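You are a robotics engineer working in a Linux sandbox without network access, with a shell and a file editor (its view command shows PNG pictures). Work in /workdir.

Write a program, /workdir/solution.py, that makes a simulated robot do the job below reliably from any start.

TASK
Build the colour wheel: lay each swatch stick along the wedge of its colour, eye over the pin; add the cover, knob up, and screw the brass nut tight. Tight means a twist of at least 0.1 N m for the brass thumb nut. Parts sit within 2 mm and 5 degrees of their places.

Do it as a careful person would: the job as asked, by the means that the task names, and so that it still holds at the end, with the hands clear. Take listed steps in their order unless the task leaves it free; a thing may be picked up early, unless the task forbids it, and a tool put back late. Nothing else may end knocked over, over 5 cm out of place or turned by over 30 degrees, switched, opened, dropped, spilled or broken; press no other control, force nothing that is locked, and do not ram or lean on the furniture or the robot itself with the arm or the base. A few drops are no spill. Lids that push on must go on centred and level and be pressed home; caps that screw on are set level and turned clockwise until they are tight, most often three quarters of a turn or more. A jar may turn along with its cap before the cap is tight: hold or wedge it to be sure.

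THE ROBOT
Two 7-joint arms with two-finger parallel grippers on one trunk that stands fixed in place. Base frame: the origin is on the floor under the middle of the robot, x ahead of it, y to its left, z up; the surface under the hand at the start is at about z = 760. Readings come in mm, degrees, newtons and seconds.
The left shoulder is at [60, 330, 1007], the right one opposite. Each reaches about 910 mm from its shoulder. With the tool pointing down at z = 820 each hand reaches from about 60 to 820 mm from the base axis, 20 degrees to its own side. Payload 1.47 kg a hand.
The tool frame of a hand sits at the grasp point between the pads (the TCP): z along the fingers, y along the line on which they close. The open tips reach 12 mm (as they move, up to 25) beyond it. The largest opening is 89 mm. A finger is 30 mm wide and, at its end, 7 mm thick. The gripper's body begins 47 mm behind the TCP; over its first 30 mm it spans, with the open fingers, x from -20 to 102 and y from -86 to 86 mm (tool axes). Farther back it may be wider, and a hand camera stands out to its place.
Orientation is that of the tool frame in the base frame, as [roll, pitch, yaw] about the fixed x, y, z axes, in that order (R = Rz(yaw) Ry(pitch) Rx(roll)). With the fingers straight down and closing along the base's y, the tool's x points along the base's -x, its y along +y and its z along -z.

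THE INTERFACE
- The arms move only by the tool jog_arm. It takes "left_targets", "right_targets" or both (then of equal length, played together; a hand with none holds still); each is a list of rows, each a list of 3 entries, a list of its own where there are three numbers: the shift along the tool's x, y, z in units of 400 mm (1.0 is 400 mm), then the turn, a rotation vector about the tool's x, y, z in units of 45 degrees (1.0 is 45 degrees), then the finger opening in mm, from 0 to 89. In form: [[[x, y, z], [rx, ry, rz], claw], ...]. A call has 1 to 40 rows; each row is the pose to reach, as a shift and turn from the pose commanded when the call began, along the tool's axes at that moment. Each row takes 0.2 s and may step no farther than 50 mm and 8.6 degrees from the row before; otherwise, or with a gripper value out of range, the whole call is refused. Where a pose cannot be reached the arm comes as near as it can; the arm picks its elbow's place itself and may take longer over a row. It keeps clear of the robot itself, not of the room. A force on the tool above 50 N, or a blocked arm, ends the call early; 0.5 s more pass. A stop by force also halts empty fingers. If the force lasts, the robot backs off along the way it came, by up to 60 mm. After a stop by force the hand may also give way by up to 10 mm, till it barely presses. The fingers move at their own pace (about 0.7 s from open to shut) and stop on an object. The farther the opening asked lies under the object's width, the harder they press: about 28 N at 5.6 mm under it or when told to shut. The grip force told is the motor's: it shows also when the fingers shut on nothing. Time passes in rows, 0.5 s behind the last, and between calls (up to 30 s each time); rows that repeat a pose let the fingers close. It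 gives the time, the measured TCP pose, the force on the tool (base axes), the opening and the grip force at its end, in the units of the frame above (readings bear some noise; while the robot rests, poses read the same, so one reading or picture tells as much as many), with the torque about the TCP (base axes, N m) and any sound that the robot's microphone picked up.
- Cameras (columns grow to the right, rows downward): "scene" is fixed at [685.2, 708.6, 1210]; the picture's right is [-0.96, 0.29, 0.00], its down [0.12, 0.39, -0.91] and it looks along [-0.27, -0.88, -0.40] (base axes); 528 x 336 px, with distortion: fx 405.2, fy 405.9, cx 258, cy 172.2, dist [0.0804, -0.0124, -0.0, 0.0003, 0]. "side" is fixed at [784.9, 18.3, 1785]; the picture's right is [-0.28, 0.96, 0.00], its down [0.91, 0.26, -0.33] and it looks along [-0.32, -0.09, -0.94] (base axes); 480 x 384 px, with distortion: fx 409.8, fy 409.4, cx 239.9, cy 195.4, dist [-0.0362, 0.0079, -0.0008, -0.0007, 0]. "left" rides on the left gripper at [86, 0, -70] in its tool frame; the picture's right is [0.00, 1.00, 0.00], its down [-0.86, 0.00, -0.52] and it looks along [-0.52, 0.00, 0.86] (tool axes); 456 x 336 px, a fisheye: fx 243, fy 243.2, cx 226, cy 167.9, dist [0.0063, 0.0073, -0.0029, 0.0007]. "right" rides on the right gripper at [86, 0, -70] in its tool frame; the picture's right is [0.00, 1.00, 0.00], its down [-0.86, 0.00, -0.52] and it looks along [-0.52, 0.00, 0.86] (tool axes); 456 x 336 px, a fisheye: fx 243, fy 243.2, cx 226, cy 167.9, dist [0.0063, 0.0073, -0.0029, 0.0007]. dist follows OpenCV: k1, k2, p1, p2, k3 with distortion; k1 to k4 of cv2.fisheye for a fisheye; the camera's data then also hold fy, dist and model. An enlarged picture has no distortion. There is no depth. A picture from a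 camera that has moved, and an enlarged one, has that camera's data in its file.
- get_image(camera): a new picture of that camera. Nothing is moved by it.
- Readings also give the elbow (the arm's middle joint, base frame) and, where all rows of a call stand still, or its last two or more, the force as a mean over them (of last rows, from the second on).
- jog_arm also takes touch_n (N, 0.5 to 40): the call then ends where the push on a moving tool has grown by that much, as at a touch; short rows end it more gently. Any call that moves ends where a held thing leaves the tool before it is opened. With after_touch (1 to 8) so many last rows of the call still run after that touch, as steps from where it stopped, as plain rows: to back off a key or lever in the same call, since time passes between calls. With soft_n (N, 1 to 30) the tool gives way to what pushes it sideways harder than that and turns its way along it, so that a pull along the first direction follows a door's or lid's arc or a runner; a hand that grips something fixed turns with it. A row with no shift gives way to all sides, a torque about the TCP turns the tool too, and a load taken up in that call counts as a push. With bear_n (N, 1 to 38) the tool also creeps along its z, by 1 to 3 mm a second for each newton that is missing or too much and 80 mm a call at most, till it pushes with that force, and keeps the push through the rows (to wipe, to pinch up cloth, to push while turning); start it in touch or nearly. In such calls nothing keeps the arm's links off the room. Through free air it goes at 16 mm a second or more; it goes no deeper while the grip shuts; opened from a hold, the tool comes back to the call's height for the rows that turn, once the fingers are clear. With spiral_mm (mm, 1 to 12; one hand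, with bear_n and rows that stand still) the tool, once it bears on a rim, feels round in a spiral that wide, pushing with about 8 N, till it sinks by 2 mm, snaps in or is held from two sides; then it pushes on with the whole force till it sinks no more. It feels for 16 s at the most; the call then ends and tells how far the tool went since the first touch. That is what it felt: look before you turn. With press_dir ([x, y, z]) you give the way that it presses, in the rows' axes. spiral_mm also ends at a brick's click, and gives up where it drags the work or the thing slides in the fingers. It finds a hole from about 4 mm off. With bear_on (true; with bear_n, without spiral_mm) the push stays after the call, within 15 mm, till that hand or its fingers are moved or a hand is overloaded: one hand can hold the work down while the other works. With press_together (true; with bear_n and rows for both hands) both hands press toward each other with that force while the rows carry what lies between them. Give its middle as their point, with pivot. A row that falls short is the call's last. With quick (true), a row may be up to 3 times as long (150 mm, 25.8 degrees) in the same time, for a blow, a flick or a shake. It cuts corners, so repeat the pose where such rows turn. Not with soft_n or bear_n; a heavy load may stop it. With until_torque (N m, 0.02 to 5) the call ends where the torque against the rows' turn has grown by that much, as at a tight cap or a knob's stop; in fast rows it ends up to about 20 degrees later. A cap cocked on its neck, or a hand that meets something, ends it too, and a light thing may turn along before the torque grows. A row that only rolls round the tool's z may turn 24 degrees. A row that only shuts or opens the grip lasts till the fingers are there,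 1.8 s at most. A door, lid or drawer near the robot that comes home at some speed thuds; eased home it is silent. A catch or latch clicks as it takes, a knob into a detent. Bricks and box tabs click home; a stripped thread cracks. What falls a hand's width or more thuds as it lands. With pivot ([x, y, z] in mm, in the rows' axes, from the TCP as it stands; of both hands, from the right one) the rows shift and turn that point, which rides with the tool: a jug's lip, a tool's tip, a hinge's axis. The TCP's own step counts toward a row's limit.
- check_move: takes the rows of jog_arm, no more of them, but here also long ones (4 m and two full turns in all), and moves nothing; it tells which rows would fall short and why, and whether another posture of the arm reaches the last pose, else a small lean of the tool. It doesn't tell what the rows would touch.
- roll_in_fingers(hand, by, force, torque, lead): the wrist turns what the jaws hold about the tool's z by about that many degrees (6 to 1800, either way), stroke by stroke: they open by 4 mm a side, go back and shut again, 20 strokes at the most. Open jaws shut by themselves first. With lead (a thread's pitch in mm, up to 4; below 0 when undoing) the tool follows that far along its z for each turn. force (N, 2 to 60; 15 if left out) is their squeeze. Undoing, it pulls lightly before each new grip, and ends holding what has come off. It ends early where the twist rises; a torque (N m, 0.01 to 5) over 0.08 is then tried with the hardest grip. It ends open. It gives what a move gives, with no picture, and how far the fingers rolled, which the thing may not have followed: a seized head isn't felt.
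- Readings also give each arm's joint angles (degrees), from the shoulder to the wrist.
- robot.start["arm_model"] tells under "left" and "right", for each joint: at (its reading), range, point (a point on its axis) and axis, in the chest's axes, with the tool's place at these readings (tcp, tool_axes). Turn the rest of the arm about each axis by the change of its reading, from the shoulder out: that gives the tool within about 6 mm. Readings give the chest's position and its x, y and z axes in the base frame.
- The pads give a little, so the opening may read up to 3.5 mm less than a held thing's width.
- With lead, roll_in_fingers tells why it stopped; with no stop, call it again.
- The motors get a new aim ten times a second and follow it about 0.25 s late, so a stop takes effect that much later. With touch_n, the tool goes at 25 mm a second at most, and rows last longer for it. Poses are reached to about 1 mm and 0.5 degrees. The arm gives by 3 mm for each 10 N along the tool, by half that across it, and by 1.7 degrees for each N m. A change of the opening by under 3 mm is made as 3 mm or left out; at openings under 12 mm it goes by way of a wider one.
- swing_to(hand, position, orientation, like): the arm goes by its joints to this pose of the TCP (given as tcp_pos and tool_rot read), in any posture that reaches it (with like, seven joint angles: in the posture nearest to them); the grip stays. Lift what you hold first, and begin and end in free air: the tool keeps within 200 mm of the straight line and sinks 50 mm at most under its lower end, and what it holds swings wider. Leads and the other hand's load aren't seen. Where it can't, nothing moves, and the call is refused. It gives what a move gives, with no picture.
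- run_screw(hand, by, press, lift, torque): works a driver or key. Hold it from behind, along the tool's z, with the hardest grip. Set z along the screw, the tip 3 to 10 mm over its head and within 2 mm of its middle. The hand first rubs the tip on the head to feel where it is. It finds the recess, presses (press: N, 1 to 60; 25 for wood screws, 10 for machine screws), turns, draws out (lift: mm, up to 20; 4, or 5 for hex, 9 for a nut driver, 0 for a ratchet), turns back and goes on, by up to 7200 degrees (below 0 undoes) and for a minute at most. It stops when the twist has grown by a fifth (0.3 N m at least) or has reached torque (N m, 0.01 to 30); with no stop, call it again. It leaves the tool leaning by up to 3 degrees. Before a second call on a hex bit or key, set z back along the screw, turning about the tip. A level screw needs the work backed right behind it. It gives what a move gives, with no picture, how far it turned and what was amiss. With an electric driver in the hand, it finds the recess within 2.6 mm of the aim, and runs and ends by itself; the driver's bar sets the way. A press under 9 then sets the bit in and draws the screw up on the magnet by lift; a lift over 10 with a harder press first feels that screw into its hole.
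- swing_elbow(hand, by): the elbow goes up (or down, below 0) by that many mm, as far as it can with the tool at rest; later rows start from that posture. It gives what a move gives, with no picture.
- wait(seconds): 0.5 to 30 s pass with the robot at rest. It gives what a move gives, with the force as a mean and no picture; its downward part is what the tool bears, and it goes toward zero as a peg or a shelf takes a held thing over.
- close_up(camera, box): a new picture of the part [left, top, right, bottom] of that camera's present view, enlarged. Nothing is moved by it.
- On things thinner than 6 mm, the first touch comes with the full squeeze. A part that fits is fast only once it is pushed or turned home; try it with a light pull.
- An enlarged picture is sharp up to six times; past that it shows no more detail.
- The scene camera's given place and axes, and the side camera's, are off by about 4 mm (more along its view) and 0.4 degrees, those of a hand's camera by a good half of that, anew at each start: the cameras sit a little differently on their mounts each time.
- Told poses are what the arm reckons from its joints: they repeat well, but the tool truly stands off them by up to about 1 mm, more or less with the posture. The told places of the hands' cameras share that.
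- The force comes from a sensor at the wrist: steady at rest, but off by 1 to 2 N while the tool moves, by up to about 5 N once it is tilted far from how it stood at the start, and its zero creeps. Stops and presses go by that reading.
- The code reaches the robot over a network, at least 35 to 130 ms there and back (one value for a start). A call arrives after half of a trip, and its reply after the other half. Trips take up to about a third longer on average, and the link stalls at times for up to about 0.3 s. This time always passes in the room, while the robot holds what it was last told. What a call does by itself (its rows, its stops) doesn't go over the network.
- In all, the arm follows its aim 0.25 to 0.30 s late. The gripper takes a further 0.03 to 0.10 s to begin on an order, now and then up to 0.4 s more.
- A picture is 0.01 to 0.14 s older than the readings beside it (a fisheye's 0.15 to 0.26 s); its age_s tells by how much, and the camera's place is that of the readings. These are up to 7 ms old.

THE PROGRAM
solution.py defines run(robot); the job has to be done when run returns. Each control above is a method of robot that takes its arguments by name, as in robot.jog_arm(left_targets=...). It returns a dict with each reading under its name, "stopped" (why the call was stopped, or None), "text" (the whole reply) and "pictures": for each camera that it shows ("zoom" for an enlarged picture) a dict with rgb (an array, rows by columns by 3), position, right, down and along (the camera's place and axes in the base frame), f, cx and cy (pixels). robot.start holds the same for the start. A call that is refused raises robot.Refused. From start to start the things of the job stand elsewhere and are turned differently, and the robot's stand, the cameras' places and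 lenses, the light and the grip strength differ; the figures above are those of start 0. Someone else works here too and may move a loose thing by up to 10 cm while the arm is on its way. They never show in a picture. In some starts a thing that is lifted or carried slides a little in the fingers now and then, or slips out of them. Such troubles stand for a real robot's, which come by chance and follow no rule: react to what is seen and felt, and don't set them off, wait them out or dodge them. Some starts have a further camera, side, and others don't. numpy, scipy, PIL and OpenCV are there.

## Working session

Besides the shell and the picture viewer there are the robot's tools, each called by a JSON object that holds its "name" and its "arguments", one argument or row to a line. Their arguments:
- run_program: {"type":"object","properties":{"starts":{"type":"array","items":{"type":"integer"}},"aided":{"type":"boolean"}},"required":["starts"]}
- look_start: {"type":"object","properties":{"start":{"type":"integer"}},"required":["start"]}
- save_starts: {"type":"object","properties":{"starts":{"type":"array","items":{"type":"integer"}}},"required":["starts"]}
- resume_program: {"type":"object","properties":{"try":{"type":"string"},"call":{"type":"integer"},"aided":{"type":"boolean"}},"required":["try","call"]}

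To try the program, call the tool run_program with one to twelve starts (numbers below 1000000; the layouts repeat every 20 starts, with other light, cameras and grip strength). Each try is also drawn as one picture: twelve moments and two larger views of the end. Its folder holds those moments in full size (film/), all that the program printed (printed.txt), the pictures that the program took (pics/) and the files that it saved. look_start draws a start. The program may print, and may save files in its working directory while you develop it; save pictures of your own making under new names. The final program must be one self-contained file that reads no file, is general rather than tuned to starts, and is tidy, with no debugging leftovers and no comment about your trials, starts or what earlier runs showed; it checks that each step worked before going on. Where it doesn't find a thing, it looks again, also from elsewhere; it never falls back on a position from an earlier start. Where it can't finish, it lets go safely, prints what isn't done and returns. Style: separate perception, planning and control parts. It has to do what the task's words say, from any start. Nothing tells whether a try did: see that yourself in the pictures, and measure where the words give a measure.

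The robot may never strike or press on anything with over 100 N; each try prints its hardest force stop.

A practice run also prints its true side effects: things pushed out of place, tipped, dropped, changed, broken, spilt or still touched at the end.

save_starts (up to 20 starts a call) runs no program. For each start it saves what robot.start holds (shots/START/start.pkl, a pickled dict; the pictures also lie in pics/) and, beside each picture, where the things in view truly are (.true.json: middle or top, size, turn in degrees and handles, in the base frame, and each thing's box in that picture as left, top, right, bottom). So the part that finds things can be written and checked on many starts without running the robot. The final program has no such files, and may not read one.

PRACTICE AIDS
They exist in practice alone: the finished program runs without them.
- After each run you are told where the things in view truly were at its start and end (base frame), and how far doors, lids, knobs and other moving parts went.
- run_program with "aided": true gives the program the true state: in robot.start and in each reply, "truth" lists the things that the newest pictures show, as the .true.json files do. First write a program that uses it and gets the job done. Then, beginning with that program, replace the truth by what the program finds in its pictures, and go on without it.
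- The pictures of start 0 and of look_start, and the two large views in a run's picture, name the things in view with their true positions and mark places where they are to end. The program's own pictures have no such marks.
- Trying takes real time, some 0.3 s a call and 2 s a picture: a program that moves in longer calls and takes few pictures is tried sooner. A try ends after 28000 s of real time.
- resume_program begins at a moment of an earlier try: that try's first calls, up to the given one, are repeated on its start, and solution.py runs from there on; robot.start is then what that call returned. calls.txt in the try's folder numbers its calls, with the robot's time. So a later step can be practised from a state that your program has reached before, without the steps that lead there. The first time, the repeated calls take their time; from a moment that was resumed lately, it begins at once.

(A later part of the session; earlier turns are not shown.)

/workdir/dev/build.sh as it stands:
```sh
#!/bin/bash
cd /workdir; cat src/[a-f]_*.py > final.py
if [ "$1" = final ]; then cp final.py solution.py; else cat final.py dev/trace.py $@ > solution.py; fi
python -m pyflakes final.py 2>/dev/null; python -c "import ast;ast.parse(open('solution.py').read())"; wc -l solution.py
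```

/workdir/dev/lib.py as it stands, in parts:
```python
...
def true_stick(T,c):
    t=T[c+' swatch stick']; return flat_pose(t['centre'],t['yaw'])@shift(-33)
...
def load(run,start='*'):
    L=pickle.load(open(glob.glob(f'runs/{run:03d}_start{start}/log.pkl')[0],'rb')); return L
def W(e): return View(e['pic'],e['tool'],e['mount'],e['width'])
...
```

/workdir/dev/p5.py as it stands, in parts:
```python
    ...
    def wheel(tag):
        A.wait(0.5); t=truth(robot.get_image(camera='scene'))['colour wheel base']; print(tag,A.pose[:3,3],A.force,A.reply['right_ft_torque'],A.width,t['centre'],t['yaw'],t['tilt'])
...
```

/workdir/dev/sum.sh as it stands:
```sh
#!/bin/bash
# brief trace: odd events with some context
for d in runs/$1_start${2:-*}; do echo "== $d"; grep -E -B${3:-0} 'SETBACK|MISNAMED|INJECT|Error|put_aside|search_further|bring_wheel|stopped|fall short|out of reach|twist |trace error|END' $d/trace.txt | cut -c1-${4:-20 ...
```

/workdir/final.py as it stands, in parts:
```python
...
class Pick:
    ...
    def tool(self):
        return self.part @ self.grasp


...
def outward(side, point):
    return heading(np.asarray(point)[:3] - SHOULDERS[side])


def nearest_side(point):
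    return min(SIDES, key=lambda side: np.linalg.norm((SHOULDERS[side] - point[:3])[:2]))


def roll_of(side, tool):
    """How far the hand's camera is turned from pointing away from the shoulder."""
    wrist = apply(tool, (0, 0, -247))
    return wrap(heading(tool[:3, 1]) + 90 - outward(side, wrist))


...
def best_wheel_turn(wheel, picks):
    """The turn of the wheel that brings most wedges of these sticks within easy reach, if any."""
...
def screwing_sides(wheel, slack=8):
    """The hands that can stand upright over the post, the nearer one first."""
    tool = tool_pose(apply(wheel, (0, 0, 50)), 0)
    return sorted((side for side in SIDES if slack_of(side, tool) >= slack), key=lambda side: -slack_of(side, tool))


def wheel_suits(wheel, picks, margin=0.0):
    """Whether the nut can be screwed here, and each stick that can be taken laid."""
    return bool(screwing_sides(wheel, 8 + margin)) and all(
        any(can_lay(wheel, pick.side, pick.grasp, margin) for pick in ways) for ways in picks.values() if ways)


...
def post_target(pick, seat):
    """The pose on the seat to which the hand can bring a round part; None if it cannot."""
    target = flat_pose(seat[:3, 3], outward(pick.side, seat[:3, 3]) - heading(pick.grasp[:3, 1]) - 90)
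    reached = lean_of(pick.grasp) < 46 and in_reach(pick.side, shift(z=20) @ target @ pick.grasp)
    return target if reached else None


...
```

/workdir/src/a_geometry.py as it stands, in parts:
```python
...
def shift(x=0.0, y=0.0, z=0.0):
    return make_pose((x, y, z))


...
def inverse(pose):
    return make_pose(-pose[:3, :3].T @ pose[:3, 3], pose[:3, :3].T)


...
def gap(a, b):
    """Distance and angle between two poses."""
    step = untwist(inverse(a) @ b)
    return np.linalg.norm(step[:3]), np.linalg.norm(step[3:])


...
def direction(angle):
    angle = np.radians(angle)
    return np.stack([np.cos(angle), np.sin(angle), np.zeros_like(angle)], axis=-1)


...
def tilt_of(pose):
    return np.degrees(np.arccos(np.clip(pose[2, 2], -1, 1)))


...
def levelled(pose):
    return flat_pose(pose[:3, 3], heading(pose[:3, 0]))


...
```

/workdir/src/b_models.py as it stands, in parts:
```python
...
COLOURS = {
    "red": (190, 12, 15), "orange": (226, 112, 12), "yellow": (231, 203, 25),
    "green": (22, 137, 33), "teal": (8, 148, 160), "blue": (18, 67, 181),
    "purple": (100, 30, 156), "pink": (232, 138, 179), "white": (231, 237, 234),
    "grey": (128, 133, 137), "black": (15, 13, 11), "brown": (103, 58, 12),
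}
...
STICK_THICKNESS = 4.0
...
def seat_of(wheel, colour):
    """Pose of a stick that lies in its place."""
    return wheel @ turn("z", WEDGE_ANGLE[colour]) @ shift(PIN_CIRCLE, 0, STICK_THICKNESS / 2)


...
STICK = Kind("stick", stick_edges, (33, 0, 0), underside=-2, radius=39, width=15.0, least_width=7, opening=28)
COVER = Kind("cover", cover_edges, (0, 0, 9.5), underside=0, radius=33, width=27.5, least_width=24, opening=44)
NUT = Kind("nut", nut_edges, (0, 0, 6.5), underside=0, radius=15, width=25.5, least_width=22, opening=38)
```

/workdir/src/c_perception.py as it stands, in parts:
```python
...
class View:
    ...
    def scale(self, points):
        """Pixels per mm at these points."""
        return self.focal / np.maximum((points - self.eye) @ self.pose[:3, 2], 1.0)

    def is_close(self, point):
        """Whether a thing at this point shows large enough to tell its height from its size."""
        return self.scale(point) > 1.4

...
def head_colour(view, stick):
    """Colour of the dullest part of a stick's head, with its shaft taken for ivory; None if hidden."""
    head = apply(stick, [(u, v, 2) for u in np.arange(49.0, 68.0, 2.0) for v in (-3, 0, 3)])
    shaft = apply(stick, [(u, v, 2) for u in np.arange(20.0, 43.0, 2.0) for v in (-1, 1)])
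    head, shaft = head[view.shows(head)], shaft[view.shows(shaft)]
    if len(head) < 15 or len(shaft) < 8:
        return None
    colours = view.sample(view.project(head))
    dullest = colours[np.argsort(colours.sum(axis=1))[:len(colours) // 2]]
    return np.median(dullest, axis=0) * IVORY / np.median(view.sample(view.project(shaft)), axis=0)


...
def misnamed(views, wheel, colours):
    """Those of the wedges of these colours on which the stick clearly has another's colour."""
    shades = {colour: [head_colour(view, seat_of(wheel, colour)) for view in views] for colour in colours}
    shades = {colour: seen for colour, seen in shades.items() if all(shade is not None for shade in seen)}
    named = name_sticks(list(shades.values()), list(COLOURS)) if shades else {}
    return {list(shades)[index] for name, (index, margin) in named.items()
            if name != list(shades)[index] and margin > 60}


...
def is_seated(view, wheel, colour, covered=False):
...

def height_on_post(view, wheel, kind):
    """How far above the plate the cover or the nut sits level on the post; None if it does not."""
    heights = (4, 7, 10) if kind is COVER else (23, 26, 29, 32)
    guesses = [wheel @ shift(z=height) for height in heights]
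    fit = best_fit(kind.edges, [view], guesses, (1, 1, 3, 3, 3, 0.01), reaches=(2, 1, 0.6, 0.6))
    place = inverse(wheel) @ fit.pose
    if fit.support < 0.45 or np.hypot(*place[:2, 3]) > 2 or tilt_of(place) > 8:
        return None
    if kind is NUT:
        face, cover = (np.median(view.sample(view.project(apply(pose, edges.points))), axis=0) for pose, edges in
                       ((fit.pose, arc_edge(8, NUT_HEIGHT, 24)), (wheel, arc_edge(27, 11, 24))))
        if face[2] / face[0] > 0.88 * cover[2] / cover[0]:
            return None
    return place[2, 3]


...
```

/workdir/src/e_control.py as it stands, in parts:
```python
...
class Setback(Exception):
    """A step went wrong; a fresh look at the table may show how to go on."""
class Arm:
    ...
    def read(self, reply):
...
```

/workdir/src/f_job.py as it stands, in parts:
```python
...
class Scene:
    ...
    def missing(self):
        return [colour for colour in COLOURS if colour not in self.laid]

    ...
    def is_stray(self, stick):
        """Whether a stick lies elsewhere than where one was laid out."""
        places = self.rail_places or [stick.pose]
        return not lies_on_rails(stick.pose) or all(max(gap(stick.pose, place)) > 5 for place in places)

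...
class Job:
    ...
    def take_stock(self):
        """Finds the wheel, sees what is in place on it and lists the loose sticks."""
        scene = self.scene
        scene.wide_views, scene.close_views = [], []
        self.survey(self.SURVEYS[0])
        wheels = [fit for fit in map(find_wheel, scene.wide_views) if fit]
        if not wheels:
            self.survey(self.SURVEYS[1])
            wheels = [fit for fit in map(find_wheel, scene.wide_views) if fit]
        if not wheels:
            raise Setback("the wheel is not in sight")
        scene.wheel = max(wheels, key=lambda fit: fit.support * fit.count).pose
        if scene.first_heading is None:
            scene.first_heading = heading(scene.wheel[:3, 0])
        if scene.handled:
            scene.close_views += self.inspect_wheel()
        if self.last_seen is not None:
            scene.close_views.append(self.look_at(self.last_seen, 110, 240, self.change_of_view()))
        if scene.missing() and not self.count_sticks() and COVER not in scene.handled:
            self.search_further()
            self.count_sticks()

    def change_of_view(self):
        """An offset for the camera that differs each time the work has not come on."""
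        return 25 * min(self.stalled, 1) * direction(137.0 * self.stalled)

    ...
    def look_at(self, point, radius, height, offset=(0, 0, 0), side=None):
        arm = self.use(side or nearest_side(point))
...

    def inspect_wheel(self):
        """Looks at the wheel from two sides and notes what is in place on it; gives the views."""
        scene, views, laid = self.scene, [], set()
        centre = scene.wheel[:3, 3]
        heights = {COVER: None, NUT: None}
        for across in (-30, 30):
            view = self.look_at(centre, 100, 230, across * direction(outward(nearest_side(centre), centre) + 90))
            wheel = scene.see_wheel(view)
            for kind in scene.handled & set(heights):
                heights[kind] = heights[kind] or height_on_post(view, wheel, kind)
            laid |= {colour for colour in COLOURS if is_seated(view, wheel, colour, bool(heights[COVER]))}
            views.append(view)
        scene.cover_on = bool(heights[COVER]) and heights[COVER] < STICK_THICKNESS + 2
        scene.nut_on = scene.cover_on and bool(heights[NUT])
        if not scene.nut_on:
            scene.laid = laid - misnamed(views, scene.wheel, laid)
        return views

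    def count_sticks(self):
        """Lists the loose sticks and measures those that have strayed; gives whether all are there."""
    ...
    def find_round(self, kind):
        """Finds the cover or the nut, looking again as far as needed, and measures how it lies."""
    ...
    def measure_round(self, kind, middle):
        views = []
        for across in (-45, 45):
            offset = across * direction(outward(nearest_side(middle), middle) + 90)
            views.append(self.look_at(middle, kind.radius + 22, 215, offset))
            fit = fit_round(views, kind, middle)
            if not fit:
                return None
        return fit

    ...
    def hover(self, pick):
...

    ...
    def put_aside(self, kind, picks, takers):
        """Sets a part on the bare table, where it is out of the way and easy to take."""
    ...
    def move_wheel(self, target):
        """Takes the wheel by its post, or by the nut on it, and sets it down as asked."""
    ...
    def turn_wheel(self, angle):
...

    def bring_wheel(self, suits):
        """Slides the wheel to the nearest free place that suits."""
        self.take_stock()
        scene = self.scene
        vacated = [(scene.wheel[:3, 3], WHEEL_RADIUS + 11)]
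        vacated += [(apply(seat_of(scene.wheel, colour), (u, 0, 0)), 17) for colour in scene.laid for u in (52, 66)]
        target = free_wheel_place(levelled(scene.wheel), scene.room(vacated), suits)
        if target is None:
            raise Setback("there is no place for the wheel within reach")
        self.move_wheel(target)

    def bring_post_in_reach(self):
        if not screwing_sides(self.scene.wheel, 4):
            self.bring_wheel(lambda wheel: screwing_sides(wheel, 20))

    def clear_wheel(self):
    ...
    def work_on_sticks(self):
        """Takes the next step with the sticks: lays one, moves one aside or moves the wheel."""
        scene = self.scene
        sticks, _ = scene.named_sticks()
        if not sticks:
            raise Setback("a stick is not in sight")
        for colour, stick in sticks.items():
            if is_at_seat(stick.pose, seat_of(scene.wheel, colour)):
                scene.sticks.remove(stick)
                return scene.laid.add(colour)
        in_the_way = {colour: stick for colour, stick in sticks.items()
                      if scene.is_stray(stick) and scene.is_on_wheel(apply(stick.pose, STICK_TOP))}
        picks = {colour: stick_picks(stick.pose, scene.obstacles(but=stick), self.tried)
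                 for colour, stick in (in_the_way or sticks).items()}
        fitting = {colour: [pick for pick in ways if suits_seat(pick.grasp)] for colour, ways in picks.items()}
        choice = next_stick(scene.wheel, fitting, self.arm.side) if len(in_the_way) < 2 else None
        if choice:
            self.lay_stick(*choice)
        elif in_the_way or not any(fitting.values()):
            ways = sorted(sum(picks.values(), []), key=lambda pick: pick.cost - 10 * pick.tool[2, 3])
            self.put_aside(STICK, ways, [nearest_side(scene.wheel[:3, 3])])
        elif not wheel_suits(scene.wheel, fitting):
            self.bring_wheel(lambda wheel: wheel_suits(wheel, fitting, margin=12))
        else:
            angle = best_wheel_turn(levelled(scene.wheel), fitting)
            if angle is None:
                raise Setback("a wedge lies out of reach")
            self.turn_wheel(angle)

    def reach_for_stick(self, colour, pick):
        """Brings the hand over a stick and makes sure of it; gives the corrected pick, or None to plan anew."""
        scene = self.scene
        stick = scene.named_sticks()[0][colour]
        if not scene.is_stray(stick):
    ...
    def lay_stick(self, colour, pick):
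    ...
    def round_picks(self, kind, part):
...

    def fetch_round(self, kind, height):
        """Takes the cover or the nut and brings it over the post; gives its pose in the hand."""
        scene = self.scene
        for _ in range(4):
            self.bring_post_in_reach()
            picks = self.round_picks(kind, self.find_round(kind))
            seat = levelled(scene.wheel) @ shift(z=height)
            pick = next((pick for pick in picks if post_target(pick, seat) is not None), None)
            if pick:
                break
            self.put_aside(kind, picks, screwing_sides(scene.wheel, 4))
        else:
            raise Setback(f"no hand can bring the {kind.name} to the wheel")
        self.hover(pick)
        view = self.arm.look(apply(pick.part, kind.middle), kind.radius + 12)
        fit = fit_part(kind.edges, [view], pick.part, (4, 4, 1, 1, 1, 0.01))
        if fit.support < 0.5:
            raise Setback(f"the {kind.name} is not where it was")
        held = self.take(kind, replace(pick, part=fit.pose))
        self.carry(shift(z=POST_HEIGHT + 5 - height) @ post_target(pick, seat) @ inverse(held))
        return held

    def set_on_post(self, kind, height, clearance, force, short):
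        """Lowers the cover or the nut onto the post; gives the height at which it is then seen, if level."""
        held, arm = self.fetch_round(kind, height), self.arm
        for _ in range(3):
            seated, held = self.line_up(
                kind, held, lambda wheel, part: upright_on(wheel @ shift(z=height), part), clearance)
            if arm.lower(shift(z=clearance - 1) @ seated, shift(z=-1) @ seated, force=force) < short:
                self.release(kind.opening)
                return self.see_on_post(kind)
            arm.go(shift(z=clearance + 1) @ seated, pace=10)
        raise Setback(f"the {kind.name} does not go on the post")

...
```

```bash
cd /workdir; cat > dev/ed.py <<'E'
def sub(f,a,b):
    import glob
    f=glob.glob(f'/workdir/src/{f}_*.py')[0] if len(f)==1 else f
    s=open(f).read(); assert s.count(a)==1,(f,a,s.count(a)); open(f,'w').write(s.replace(a,b))
E
python - <<'E'
exec(open('dev/ed.py').read())
sub('f',' and not self.count_sticks() and COVER not in scene.handled:',' and not self.count_sticks():')
sub('f','''            view = self.look_at(centre, 100, 230, across * direction(outward(nearest_side(centre), centre) + 90))
''','''            view = self.look_at(centre, 100, 230, across * sideways(centre) + self.change_of_view())
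''')
sub('f','''            offset = across * direction(outward(nearest_side(middle), middle) + 90)
            views.append(self.look_at(middle, kind.radius + 22, 215, offset))
''','''            views.append(self.look_at(middle, kind.radius + 22, 215, across * sideways(middle)))
''')
sub('d','''def roll_of(side, tool):''','''def sideways(point):
    """The level direction across the nearer arm's way to a point."""
    return direction(outward(nearest_side(point), point) + 90)


def roll_of(side, tool):''')
sub('f','''        scene.cover_on = bool(heights[COVER]) and heights[COVER] < STICK_THICKNESS + 2
        scene.nut_on = scene.cover_on and bool(heights[NUT])
        if not scene.nut_on:
''','''        scene.nut_on = scene.cover_on and bool(heights[NUT])
        if not scene.nut_on:
            scene.cover_on = bool(heights[COVER]) and heights[COVER] < STICK_THICKNESS + 2
''')
sub('c','''    return {list(shades)[index] for name, (index, margin) in named.items()
            if name != list(shades)[index] and margin > 60}
''','''    wrong = {list(shades)[index] for name, (index, margin) in named.items()
             if name != list(shades)[index] and margin > 60}
    return wrong if len(wrong) > 1 else set()
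''')
sub('c','''on which the stick clearly has another's colour."""''','''whose sticks have clearly been mixed up."""''')
sub('f','''        """Slides the wheel to the nearest free place that suits."""''','''        """Slides the wheel to the nearest free place that suits; gives whether there was one."""''')
sub('f','''        if target is None:
            raise Setback("there is no place for the wheel within reach")
        self.move_wheel(target)
''','''        if target is not None:
            self.move_wheel(target)
        return target is not None
''')
sub('f','''        if not screwing_sides(self.scene.wheel, 4):
            self.bring_wheel(lambda wheel: screwing_sides(wheel, 20))
''','''        if not (screwing_sides(self.scene.wheel, 4) or self.bring_wheel(lambda wheel: screwing_sides(wheel, 16))):
            raise Setback("there is no place for the wheel within reach")
''')
sub('f','''        if choice:
            self.lay_stick(*choice)
        elif in_the_way or not any(fitting.values()):
            ways = sorted(sum(picks.values(), []), key=lambda pick: pick.cost - 10 * pick.tool[2, 3])
            self.put_aside(STICK, ways, [nearest_side(scene.wheel[:3, 3])])
        elif not wheel_suits(scene.wheel, fitting):
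            self.bring_wheel(lambda wheel: wheel_suits(wheel, fitting, margin=12))
        else:
            angle = best_wheel_turn(levelled(scene.wheel), fitting)
            if angle is None:
                raise Setback("a wedge lies out of reach")
            self.turn_wheel(angle)
''','''        if choice:
            self.lay_stick(*choice)
        elif in_the_way or not self.present_wedges(fitting, sticks):
            ways = sorted(sum(picks.values(), []), key=lambda pick: pick.cost - 10 * pick.tool[2, 3])
            self.put_aside(STICK, ways, [nearest_side(scene.wheel[:3, 3])])

    def present_wedges(self, picks, sticks):
        """Slides or turns the wheel so that more sticks can be laid; gives whether it could."""
        scene = self.scene
        waiting = {colour: ways for colour, ways in picks.items() if not scene.is_stray(sticks[colour])}
        if not wheel_suits(scene.wheel, waiting) and self.bring_wheel(lambda wheel: wheel_suits(wheel, waiting, 12)):
            return True
        angle = best_wheel_turn(levelled(scene.wheel), picks)
        if angle is not None:
            self.turn_wheel(angle)
        return angle is not None
''')
sub('f','''    def fetch_round(self, kind, height):
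        """Takes the cover or the nut and brings it over the post; gives its pose in the hand."""
        scene = self.scene
        for _ in range(4):
            self.bring_post_in_reach()
            picks = self.round_picks(kind, self.find_round(kind))
            seat = levelled(scene.wheel) @ shift(z=height)
            pick = next((pick for pick in picks if post_target(pick, seat) is not None), None)
            if pick:
                break
            self.put_aside(kind, picks, screwing_sides(scene.wheel, 4))
        else:
            raise Setback(f"no hand can bring the {kind.name} to the wheel")
        self.hover(pick)
''','''    def choose_round_pick(self, kind, part, height):
        """A way to take the cover or the nut to the post; where there is none, the part is moved first."""
        scene = self.scene
        for _ in range(3):
            if scene.missing() or (kind is NUT and not scene.cover_on):
                raise Setback(f"the wheel is not ready for the {kind.name}")
            picks = self.round_picks(kind, part)
            for pick in picks:
                target = post_target(pick, levelled(scene.wheel) @ shift(z=height))
                if target is not None:
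                    return pick, target
            self.put_aside(kind, picks, screwing_sides(scene.wheel, 4))
            part = self.find_round(kind)
        raise Setback(f"no hand can bring the {kind.name} to the wheel")

    def fetch_round(self, kind, part, height):
        """Takes the cover or the nut and brings it over the post; gives its pose in the hand."""
        pick, target = self.choose_round_pick(kind, part, height)
        self.hover(pick)
''')
sub('f','''@ post_target(pick, seat) @ inverse(held))''','''@ target @ inverse(held))''')
sub('f','''        """Lowers the cover or the nut onto the post; gives the height at which it is then seen, if level."""
        held, arm = self.fetch_round(kind, height), self.arm
''','''        """Lowers the cover or the nut onto the post; gives the height at which it is then seen, if level."""
        self.bring_post_in_reach()
        part = self.find_round(kind)
        if kind is NUT and post_height(self.scene.wheel, part) is not None:
            return post_height(self.scene.wheel, part)
        held, arm = self.fetch_round(kind, part, height), self.arm
''')
sub('c','''def height_on_post(view, wheel, kind):
    """How far above the plate the cover or the nut sits level on the post; None if it does not."""
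''','''def post_height(wheel, part):
    """How far above the plate a round part sits level on the post; None if it does not."""
    place = inverse(wheel) @ part
    return place[2, 3] if np.hypot(*place[:2, 3]) < 2.5 and tilt_of(place) < 8 else None


def height_on_post(view, wheel, kind):
    """The height at which a view shows the cover or the nut level on the post; None if it does not."""
''')
sub('c','''    place = inverse(wheel) @ fit.pose
    if fit.support < 0.45 or np.hypot(*place[:2, 3]) > 2 or tilt_of(place) > 8:
        return None
''','''    if fit.support < 0.45:
        return None
''')
sub('c','''            return None
    return place[2, 3]
''','''            return None
    return post_height(wheel, fit.pose)
''')
E
dev/build.sh; cat > dev/t16.py <<'E'
exec(open('dev/lib.py').read())
import time,re
for run,st in ((16,0),(16,2),(16,3),(16,4),(16,5),(16,6),(14,1),(17,3)):
    L=load(run,st); print('==',run,st,len(L))
    for i,e in enumerate(L):
        ws=[p for k,p in e['fits'] if k=='wheel']
        if not ws: continue
        v=W(e); w=ws[-1]
        if not v.is_close(w[:3,3]) or e['width']<30: continue
        T=e['truth']; cv=T.get('round hub cover'); nt=T.get('brass thumb nut')
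        con=cv and np.hypot(*(np.array(cv['centre'][:2])-w[:2,3]))<5; non=nt and np.hypot(*(np.array(nt['centre'][:2])-w[:2,3]))<5
        hc,hn=height_on_post(v,w,COVER),height_on_post(v,w,NUT)
        out=[i,'w%.0f'%e['width'],'sc%.1f'%v.scale(w[:3,3]),'cover',con and cv['centre'][2]-789.5,hc and round(hc,1),'nut',non and nt['centre'][2]-786.5,hn and round(hn,1)]
        if e['width']>80:
            laid={c for c in COLOURS if is_seated(v,w,c,bool(con))}
            tl={c for c in COLOURS if c+' swatch stick' in T and gap(true_stick(T,c),seat_of(w,c))[0]<4}
            out+=['seated',len(laid),len(tl),laid^tl,misnamed([v],w,laid)]
        print(*out)
E
python dev/t16.py 2>&1 | head -120
```

```text
1976 solution.py
== 16 0 234
76 w89 sc2.3 cover False None nut False None seated 12 12 set() set()
82 w44 sc3.1 cover 3.5 3.2 nut False None
== 16 2 85
71 w89 sc2.3 cover False None nut False None seated 12 12 set() set()
77 w44 sc3.1 cover 3.5 3.0 nut False None
83 w38 sc3.0 cover 3.5 3.3 nut 28.5 29.0
84 w38 sc3.1 cover 3.5 3.5 nut 28.5 29.1
== 16 3 102
74 w89 sc2.3 cover False None nut False None seated 12 12 set() set()
80 w44 sc3.1 cover 3.5 2.8 nut False None
86 w38 sc3.1 cover 3.5 3.2 nut 28.5 28.4
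87 w38 sc3.1 cover 3.5 3.3 nut 28.5 28.7
88 w38 sc3.1 cover 3.5 3.3 nut 25.5 25.9
89 w38 sc3.1 cover 3.5 3.4 nut 22.5 22.6
90 w38 sc3.1 cover 3.5 3.1 nut 22.5 22.4
91 w37 sc3.1 cover 3.5 3.1 nut 22.5 22.4
92 w37 sc3.1 cover 3.5 3.1 nut 22.5 22.4
93 w37 sc3.1 cover 3.5 3.1 nut 22.5 22.3
94 w38 sc3.1 cover 3.5 3.0 nut 22.5 22.3
99 w38 sc3.1 cover 3.5 2.9 nut 22.5 22.2
100 w38 sc3.1 cover 3.5 3.1 nut 22.5 22.4
101 w38 sc3.1 cover 3.5 3.1 nut 22.5 22.3
== 16 4 102
39 w89 sc2.3 cover False None nut False None seated 5 5 set() set()
40 w89 sc2.2 cover False None nut False None seated 5 5 set() set()
46 w89 sc2.3 cover False None nut False None seated 5 5 set() set()
47 w89 sc2.2 cover False None nut False None seated 5 5 set() set()
88 w89 sc2.3 cover False None nut False None seated 12 12 set() set()
94 w44 sc3.0 cover 3.5 3.1 nut False None
100 w38 sc3.0 cover 3.5 3.7 nut 28.5 28.3
101 w38 sc3.0 cover 3.5 None nut 28.5 29.0
== 16 5 118
76 w89 sc2.3 cover False None nut False None seated 12 12 set() set()
82 w44 sc3.1 cover 3.5 2.9 nut False None
== 16 6 99
75 w89 sc2.3 cover False None nut False None seated 12 12 set() set()
84 w89 sc2.3 cover False None nut False None seated 12 12 set() set()
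85 w89 sc2.3 cover False None nut False None seated 12 12 set() set()
91 w44 sc3.1 cover 3.5 3.6 nut False None
97 w38 sc3.0 cover 3.5 3.4 nut 28.5 28.8
98 w38 sc3.1 cover 3.5 3.3 nut 28.5 29.0
== 14 1 416
30 w89 sc2.3 cover False None nut False None seated 4 4 set() set()
31 w89 sc2.3 cover False None nut False None seated 4 4 set() set()
38 w89 sc2.3 cover False None nut False None seated 4 4 set() set()
39 w89 sc2.2 cover False None nut False None seated 4 4 set() set()
98 w89 sc2.3 cover False None nut False None seated 12 12 set() set()
104 w44 sc3.1 cover 3.5 3.5 nut False None
Traceback (most recent call last):
  File "/workdir/dev/t16.py", line 4, in <module>
    L=load(run,st); print('==',run,st,len(L))
  File "<string>", line 26, in load
IndexError: list index out of range
```

{"name": "run_program", "arguments": {
  "starts": [1,4,5,18,19],
  "aided": true
}}

```text
start 1: the program ran to its end; ended at 674 s after 306 calls; force stops 0; side effects: none; picture: runs/018_start1/film.png
truly, at the start (base frame, mm): colour wheel base middle [581.0, -168.0, 787.0], turned 170.0 degrees; red swatch stick middle [513.0, -445.0, 778.0], turned 164.0 degrees; orange swatch stick middle [508.0, 96.0, 778.0], turned 175.0 degrees; yellow swatch stick middle [547.0, -330.0, 778.0], turned 164.0 degrees; green swatch stick middle [501.0, 16.0, 778.0], turned 175.0 degrees; teal swatch stick middle [491.0, -522.0, 778.0], turned 164.0 degrees; blue swatch stick middle [516.0, 175.0, 778.0], turned 175.0 degrees; purple swatch stick middle [524.0, -407.0, 778.0], turned 164.0 degrees; pink swatch stick middle [497.0, -24.0, 778.0], turned 175.0 degrees; white swatch stick middle [512.0, 135.0, 778.0], turned 175.0 degrees; grey swatch stick middle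 [502.0, -483.0, 778.0], turned 164.0 degrees; black swatch stick middle [505.0, 56.0, 778.0], turned 175.0 degrees; brown swatch stick middle [536.0, -368.0, 778.0], turned 164.0 degrees; round hub cover middle [602.0, 100.0, 777.0], turned 9.0 degrees; brass thumb nut middle [643.0, -442.0, 771.0], turned 86.0 degrees; left colour wheel parts board middle [536.0, 73.0, 768.0], turned -95.0 degrees
truly, at the end (base frame, mm): colour wheel base middle [581.0, -168.0, 787.0], turned 161.0 degrees; red swatch stick middle [563.0, -222.0, 782.0], turned -109.0 degrees; orange swatch stick middle [538.0, -205.0, 782.0], turned -139.0 degrees; yellow swatch stick middle [525.0, -179.0, 782.0], turned -169.0 degrees; green swatch stick middle [527.0, -150.0, 782.0], turned 161.0 degrees; teal swatch stick middle [544.0, -125.0, 782.0], turned 132.0 degrees; blue swatch stick middle [570.0, -112.0, 782.0], turned 101.0 degrees; purple swatch stick middle [600.0, -114.0, 782.0], turned 71.0 degrees; pink swatch stick middle [625.0, -131.0, 782.0], turned 41.0 degrees; white swatch stick middle [638.0, -157.0, 782.0], turned 11.0 degrees; grey swatch stick middle [635.0, -187.0, 782.0], turned -19.0 degrees; black swatch stick middle [619.0, -211.0, 782.0], turned -49.0 degrees; brown swatch stick middle [592.0, -224.0, 782.0], turned -78.0 degrees; round hub cover middle [581.0, -168.0, 793.0], turned -13.0 degrees; brass thumb nut middle [581.0, -168.0, 809.0], turned 59.0 degrees; right colour wheel parts board middle [547.0, -434.0, 768.0], turned -106.0 degrees
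truly, parts that move: electric nail file switch turns from -12 (shut) to 12 (open) degrees: -12 at the start, -12 to -12 on the way, -12 at the end

start 4: the program ran to its end; ended at 770 s after 368 calls; force stops 0; side effects: none; picture: runs/018_start4/film.png
truly, at the start (base frame, mm): colour wheel base middle [694.0, -220.0, 787.0], turned 54.0 degrees; red swatch stick middle [696.0, -493.0, 778.0], turned 175.0 degrees; orange swatch stick middle [733.0, 113.0, 778.0], turned 171.0 degrees; yellow swatch stick middle [707.0, -373.0, 778.0], turned 175.0 degrees; green swatch stick middle [721.0, 34.0, 778.0], turned 171.0 degrees; teal swatch stick middle [689.0, -573.0, 778.0], turned 175.0 degrees; blue swatch stick middle [745.0, 192.0, 778.0], turned 171.0 degrees; purple swatch stick middle [700.0, -453.0, 778.0], turned 175.0 degrees; pink swatch stick middle [715.0, -6.0, 778.0], turned 171.0 degrees; white swatch stick middle [739.0, 152.0, 778.0], turned 171.0 degrees; grey swatch stick middle [693.0, -533.0, 778.0], turned 175.0 degrees; black swatch stick middle [727.0, 73.0, 778.0], turned 171.0 degrees; brown swatch stick middle [704.0, -413.0, 778.0], turned 175.0 degrees; round hub cover middle [807.0, -40.0, 777.0], turned -107.0 degrees; brass thumb nut middle [828.0, -356.0, 772.0], turned -176.0 degrees
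truly, at the end (base frame, mm): colour wheel base middle [693.0, -221.0, 787.0], turned 55.0 degrees; red swatch stick middle [646.0, -188.0, 782.0], turned 145.0 degrees; orange swatch stick middle [669.0, -169.0, 782.0], turned 115.0 degrees; yellow swatch stick middle [698.0, -165.0, 782.0], turned 85.0 degrees; green swatch stick middle [726.0, -174.0, 782.0], turned 55.0 degrees; teal swatch stick middle [746.0, -197.0, 782.0], turned 25.0 degrees; blue swatch stick middle [751.0, -226.0, 782.0], turned -5.0 degrees; purple swatch stick middle [740.0, -254.0, 782.0], turned -34.0 degrees; pink swatch stick middle [717.0, -273.0, 782.0], turned -64.0 degrees; white swatch stick middle [688.0, -278.0, 782.0], turned -94.0 degrees; grey swatch stick middle [660.0, -268.0, 782.0], turned -125.0 degrees; black swatch stick middle [641.0, -245.0, 782.0], turned -155.0 degrees; brown swatch stick middle [636.0, -216.0, 782.0], turned 175.0 degrees; round hub cover middle [694.0, -221.0, 793.0], turned -118.0 degrees; brass thumb nut middle [828.0, -356.0, 772.0], turned -176.0 degrees; right colour wheel parts board middle [727.0, -476.0, 768.0], turned -95.0 degrees
truly, parts that move: electric nail file switch turns from -12 (shut) to 12 (open) degrees: -12 at the start, -12 to -12 on the way, -12 at the end
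Setback: the right arm was stopped: stopped in row 4 (right hand): the held thing left the tool; the commanded pose is now the measured one.
Setback: no hand can take the nut from where it lies.
Setback: no hand can take the nut from where it lies.
Setback: no hand can take the nut from where it lies.
Setback: no hand can take the nut from where it lies.
Not done: the nut is not tight.

start 5: the program ran to its end; ended at 732 s after 344 calls; force stops 0; side effects: none; picture: runs/018_start5/film.png
truly, at the start (base frame, mm): colour wheel base middle [656.0, -78.0, 787.0], turned -33.0 degrees; red swatch stick middle [635.0, -372.0, 778.0], turned -173.0 degrees; orange swatch stick middle [584.0, 191.0, 778.0], turned 179.0 degrees; yellow swatch stick middle [621.0, -253.0, 778.0], turned -173.0 degrees; green swatch stick middle [582.0, 111.0, 778.0], turned 179.0 degrees; teal swatch stick middle [644.0, -451.0, 778.0], turned -173.0 degrees; blue swatch stick middle [586.0, 271.0, 778.0], turned 179.0 degrees; purple swatch stick middle [630.0, -332.0, 778.0], turned -173.0 degrees; pink swatch stick middle [581.0, 71.0, 778.0], turned 179.0 degrees; white swatch stick middle [585.0, 231.0, 778.0], turned 179.0 degrees; grey swatch stick middle [639.0, -412.0, 778.0], turned -173.0 degrees; black swatch stick middle [583.0, 151.0, 778.0], turned 179.0 degrees; brown swatch stick middle [626.0, -292.0, 778.0], turned -173.0 degrees; round hub cover middle [707.0, 180.0, 776.0], turned -35.0 degrees; brass thumb nut middle [629.0, -501.0, 767.0], turned 88.0 degrees; right colour wheel parts board middle [662.0, -349.0, 768.0], turned -83.0 degrees
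truly, at the end (base frame, mm): colour wheel base middle [656.0, -76.0, 787.0], turned -42.0 degrees; red swatch stick middle [695.0, -34.0, 782.0], turned 48.0 degrees; orange swatch stick middle [710.0, -59.0, 782.0], turned 18.0 degrees; yellow swatch stick middle [711.0, -88.0, 782.0], turned -12.0 degrees; green swatch stick middle [698.0, -115.0, 782.0], turned -42.0 degrees; teal swatch stick middle [673.0, -130.0, 782.0], turned -72.0 degrees; blue swatch stick middle [644.0, -132.0, 782.0], turned -102.0 degrees; purple swatch stick middle [617.0, -118.0, 782.0], turned -133.0 degrees; pink swatch stick middle [601.0, -93.0, 782.0], turned -162.0 degrees; white swatch stick middle [600.0, -64.0, 782.0], turned 168.0 degrees; grey swatch stick middle [614.0, -38.0, 782.0], turned 138.0 degrees; black swatch stick middle [639.0, -22.0, 782.0], turned 108.0 degrees; brown swatch stick middle [668.0, -20.0, 782.0], turned 78.0 degrees; round hub cover middle [656.0, -76.0, 793.0], turned -60.0 degrees; brass thumb nut middle [656.0, -76.0, 809.0], turned 126.0 degrees; right colour wheel parts board middle [662.0, -349.0, 768.0], turned -83.0 degrees
truly, parts that move: sanding bit turns from 0 (shut) to 360 (open) degrees: -0 at the start, -0 to -0 on the way, -0 at the end; right table drawer slides from 0 (shut) to 300 (open) mm: 0 at the start, 0 to 0 on the way, 0 at the end

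start 18: the program ran to its end; ended at 781 s after 363 calls; force stops 0; side effects: none; picture: runs/018_start18/film.png
truly, at the start (base frame, mm): colour wheel base middle [733.0, -116.0, 787.0], turned 32.0 degrees; red swatch stick middle [652.0, -416.0, 778.0], turned 164.0 degrees; orange swatch stick middle [689.0, 164.0, 778.0], turned 177.0 degrees; yellow swatch stick middle [684.0, -301.0, 778.0], turned 164.0 degrees; green swatch stick middle [685.0, 84.0, 778.0], turned 177.0 degrees; teal swatch stick middle [630.0, -493.0, 778.0], turned 164.0 degrees; blue swatch stick middle [694.0, 244.0, 778.0], turned 177.0 degrees; purple swatch stick middle [663.0, -378.0, 778.0], turned 164.0 degrees; pink swatch stick middle [683.0, 44.0, 778.0], turned 177.0 degrees; white swatch stick middle [692.0, 204.0, 778.0], turned 177.0 degrees; grey swatch stick middle [641.0, -455.0, 778.0], turned 164.0 degrees; black swatch stick middle [687.0, 124.0, 778.0], turned 177.0 degrees; brown swatch stick middle [673.0, -340.0, 778.0], turned 164.0 degrees; round hub cover middle [783.0, 162.0, 777.0], turned -7.0 degrees; brass thumb nut middle [790.0, -368.0, 772.0], turned -13.0 degrees; left colour wheel parts board middle [718.0, 142.0, 768.0], turned -93.0 degrees
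truly, at the end (base frame, mm): colour wheel base middle [738.0, -115.0, 787.0], turned 33.0 degrees; red swatch stick middle [708.0, -67.0, 782.0], turned 122.0 degrees; orange swatch stick middle [736.0, -58.0, 782.0], turned 93.0 degrees; yellow swatch stick middle [765.0, -65.0, 782.0], turned 63.0 degrees; green swatch stick middle [786.0, -85.0, 782.0], turned 32.0 degrees; teal swatch stick middle [795.0, -113.0, 782.0], turned 2.0 degrees; blue swatch stick middle [788.0, -142.0, 782.0], turned -27.0 degrees; purple swatch stick middle [768.0, -164.0, 782.0], turned -58.0 degrees; pink swatch stick middle [740.0, -172.0, 782.0], turned -88.0 degrees; white swatch stick middle [711.0, -166.0, 782.0], turned -118.0 degrees; grey swatch stick middle [690.0, -146.0, 782.0], turned -148.0 degrees; black swatch stick middle [681.0, -118.0, 782.0], turned -177.0 degrees; brown swatch stick middle [687.0, -89.0, 782.0], turned 153.0 degrees; round hub cover middle [738.0, -115.0, 793.0], turned -33.0 degrees; brass thumb nut middle [738.0, -115.0, 809.0], turned -46.0 degrees; right colour wheel parts board middle [685.0, -405.0, 768.0], turned -106.0 degrees
truly, parts that move: sanding bit turns from 0 (shut) to 360 (open) degrees: -0 at the start, -0 to -0 on the way, -0 at the end

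start 19: the program ran to its end; ended at 1068 s after 444 calls; force stops 0; side effects: none; picture: runs/018_start19/film.png
truly, at the start (base frame, mm): colour wheel base middle [728.0, -32.0, 787.0], turned -149.0 degrees; red swatch stick middle [642.0, -362.0, 778.0], turned -176.0 degrees; orange swatch stick middle [670.0, 242.0, 778.0], turned -179.0 degrees; yellow swatch stick middle [635.0, -243.0, 778.0], turned -176.0 degrees; green swatch stick middle [671.0, 162.0, 778.0], turned -179.0 degrees; teal swatch stick middle [647.0, -442.0, 778.0], turned -176.0 degrees; blue swatch stick middle [668.0, 322.0, 778.0], turned -179.0 degrees; purple swatch stick middle [640.0, -322.0, 778.0], turned -176.0 degrees; pink swatch stick middle [672.0, 122.0, 778.0], turned -179.0 degrees; white swatch stick middle [669.0, 282.0, 778.0], turned -179.0 degrees; grey swatch stick middle [645.0, -402.0, 778.0], turned -176.0 degrees; black swatch stick middle [671.0, 202.0, 778.0], turned -179.0 degrees; brown swatch stick middle [637.0, -282.0, 778.0], turned -176.0 degrees; round hub cover middle [795.0, 297.0, 775.0], turned -136.0 degrees; brass thumb nut middle [708.0, -295.0, 774.0], turned -131.0 degrees
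truly, at the end (base frame, mm): colour wheel base middle [699.0, -50.0, 787.0], turned -144.0 degrees; red swatch stick middle [733.0, -96.0, 782.0], turned -54.0 degrees; orange swatch stick middle [705.0, -107.0, 782.0], turned -84.0 degrees; yellow swatch stick middle [676.0, -102.0, 782.0], turned -114.0 degrees; green swatch stick middle [653.0, -84.0, 782.0], turned -144.0 degrees; teal swatch stick middle [642.0, -56.0, 782.0], turned -174.0 degrees; blue swatch stick middle [647.0, -27.0, 782.0], turned 156.0 degrees; purple swatch stick middle [666.0, -4.0, 782.0], turned 126.0 degrees; pink swatch stick middle [694.0, 6.0, 782.0], turned 96.0 degrees; white swatch stick middle [723.0, 2.0, 782.0], turned 66.0 degrees; grey swatch stick middle [746.0, -17.0, 782.0], turned 36.0 degrees; black swatch stick middle [756.0, -44.0, 782.0], turned 6.0 degrees; brown swatch stick middle [751.0, -74.0, 782.0], turned -24.0 degrees; round hub cover middle [700.0, -50.0, 793.0], turned -170.0 degrees; brass thumb nut middle [699.0, -50.0, 809.0], turned -167.0 degrees; right colour wheel parts board middle [670.0, -341.0, 768.0], turned -86.0 degrees
truly, parts that move: sanding bit turns from 0 (shut) to 360 (open) degrees: -0 at the start, -0 to -0 on the way, -0 at the end
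Setback: the left arm was stopped: stopped in row 6 (left hand): the held thing left the tool; the commanded pose is now the measured one.
Setback: the stick is not in the fingers.
```

```bash
cd /workdir; dev/sum.sh 018; grep -h joints runs/018_*/trace.txt; grep -c unwind runs/018_*/trace.txt
```

```text
== runs/018_start1
     twist 0.02 F [ 0.7 -0.8  0. ] ([581.0, -168.0, 812.0], 97.0, 0) ([581.0, -168.0, 787.0], 161.0, 0)
--
     twist 0.16 F [ 0.6 -0.7 -0.1] ([581.0, -168.0, 809.0], 59.0, 0) ([581.0, -168.0, 787.0], 161.0, 0)
--
END real 627.91 cpu 83.52
== runs/018_start18
     twist 0.01 F [ 1.3  0.3 -0.3] ([738.0, -115.0, 812.0], 0.0, 0) ([738.0, -115.0, 787.0], 33.0, 0)
--
     twist 0.12 F [ 0.3  0.4 -0.2] ([738.0, -115.0, 809.0], -30.0, 0) ([738.0, -115.0, 787.0], 33.0, 0)
--
     twist 0.16 F [ 0.7  0.3 -0.3] ([738.0, -115.0, 809.0], -46.0, 0) ([738.0, -115.0, 787.0], 33.0, 0)
--
   #361 jog_arm right hand out of reach, approached as far as the arm can: row 1 (row 1: the arm is stretched; short by 21.0 mm and 0.0 degrees)
   #362 jog_arm right hand out of reach, approached as far as the arm can: row 1 (row 1: the arm is stretched; short by 21.0 mm and 0.0 degrees)
--
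END real 705.92 cpu 90.56
== runs/018_start19
#99 bring_wheel 
--
   #250 jog_arm stopped in row 6 (left hand): the held thing left the tool; the commanded pose is now the measured one
   SETBACK the left arm was stopped: stopped in row 6 (left hand): the held thing left the tool; the commanded pose is now the measured one ['lay_stick', 'carry', 'travel', 'go']
--
   SETBACK the stick is not in the fingers ['work_on_sticks', 'lay_stick', 'take', 'check_grip']
--
     twist 0.02 F [0.1 0.  0.1] ([699.0, -50.0, 812.0], -147.0, 0) ([699.0, -50.0, 787.0], -144.0, 0)
--
     twist 0.16 F [ 0.  -0.1  0.1] ([699.0, -50.0, 809.0], -167.0, 0) ([699.0, -50.0, 787.0], -144.0, 0)
--
END real 951.18 cpu 255.38
== runs/018_start4
   #146 jog_arm stopped in row 4 (right hand): the held thing left the tool; the commanded pose is now the measured one
   SETBACK the right arm was stopped: stopped in row 4 (right hand): the held thing left the tool; the commanded pose is now the measured one ['work_on_sticks', 'lay_stick', 'take', 'go']
--
#299 put_aside nut 0 ['right']
   SETBACK no hand can take the nut from where it lies ['set_on_post', 'fetch_round', 'choose_round_pick', 'put_aside']
--
#321 put_aside nut 0 ['right']
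   SETBACK no hand can take the nut from where it lies ['set_on_post', 'fetch_round', 'choose_round_pick', 'put_aside']
--
#343 put_aside nut 0 ['right']
   SETBACK no hand can take the nut from where it lies ['set_on_post', 'fetch_round', 'choose_round_pick', 'put_aside']
--
#365 put_aside nut 0 ['right']
   SETBACK no hand can take the nut from where it lies ['set_on_post', 'fetch_round', 'choose_round_pick', 'put_aside']
--
END real 678.8 cpu 196.81
== runs/018_start5
     twist 0.02 F [ 0.4 -0.3  0.3] ([656.0, -76.0, 812.0], 162.0, 0) ([656.0, -76.0, 787.0], -42.0, 0)
--
     twist 0.16 F [ 0.2 -0.1  0.3] ([656.0, -76.0, 809.0], 126.0, 0) ([656.0, -76.0, 787.0], -42.0, 0)
--
END real 647.94 cpu 99.07
joints right [ -85.7  -42.8  -29.1   54.9  -44.5    7.6 -100.1] [ 51.8  58.  112.6 158.7  43.4  72.5 167.9]
joints left [  -3.3   -8.2  -34.5   79.3   -8.6   16.4 -151. ] [ 32.4  31.5   2.1 132.4  11.4  72.6  34.1]
joints right [-86.4  -7.5 -17.7  21.1 -72.8  10.2 -77.3] [ 36.3  68.4  50.7 133.3  16.3  91.7 154.7]
joints left [  -4.6   -8.3  -34.8   58.5   -8.3   15.1 -151.4] [ 32.7  60.8   3.5 115.8  11.7  76.8  33.8]
joints right [-35.2  -5.3 -29.   44.9 -28.6  11.4 -64.1] [ 44.9  61.1  35.1 134.9  20.5  79.6 163. ]
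joints left [  -6.1  -23.7  -50.1   48.7  -11.1   15.7 -139.3] [ 60.3  62.7  14.1 129.7  24.5  88.   46.7]
joints right [-53.4  -5.1  -8.3  50.7 -40.8  17.1 -67.8] [ 35.5  67.8  57.4 123.6   4.9  84.4  91.6]
joints left [-30.3 -15.1 -58.9  44.6 -12.8  22.4 -33.7] [ 53.1  64.5   3.5 121.5  16.7  73.6 148.9]
joints right [-57.1  -4.9 -22.8  53.9 -45.5  11.5 -73.5] [ 43.9  62.   52.  136.8  18.8  76.1 160.4]
joints left [  -3.5  -18.7  -42.7   62.8   -7.7   10.3 -141.2] [ 51.7  52.8   3.4 140.5  15.6  86.4  33.6]
runs/018_start1/trace.txt:3
runs/018_start18/trace.txt:3
runs/018_start19/trace.txt:2
runs/018_start4/trace.txt:2
runs/018_start5/trace.txt:2
```

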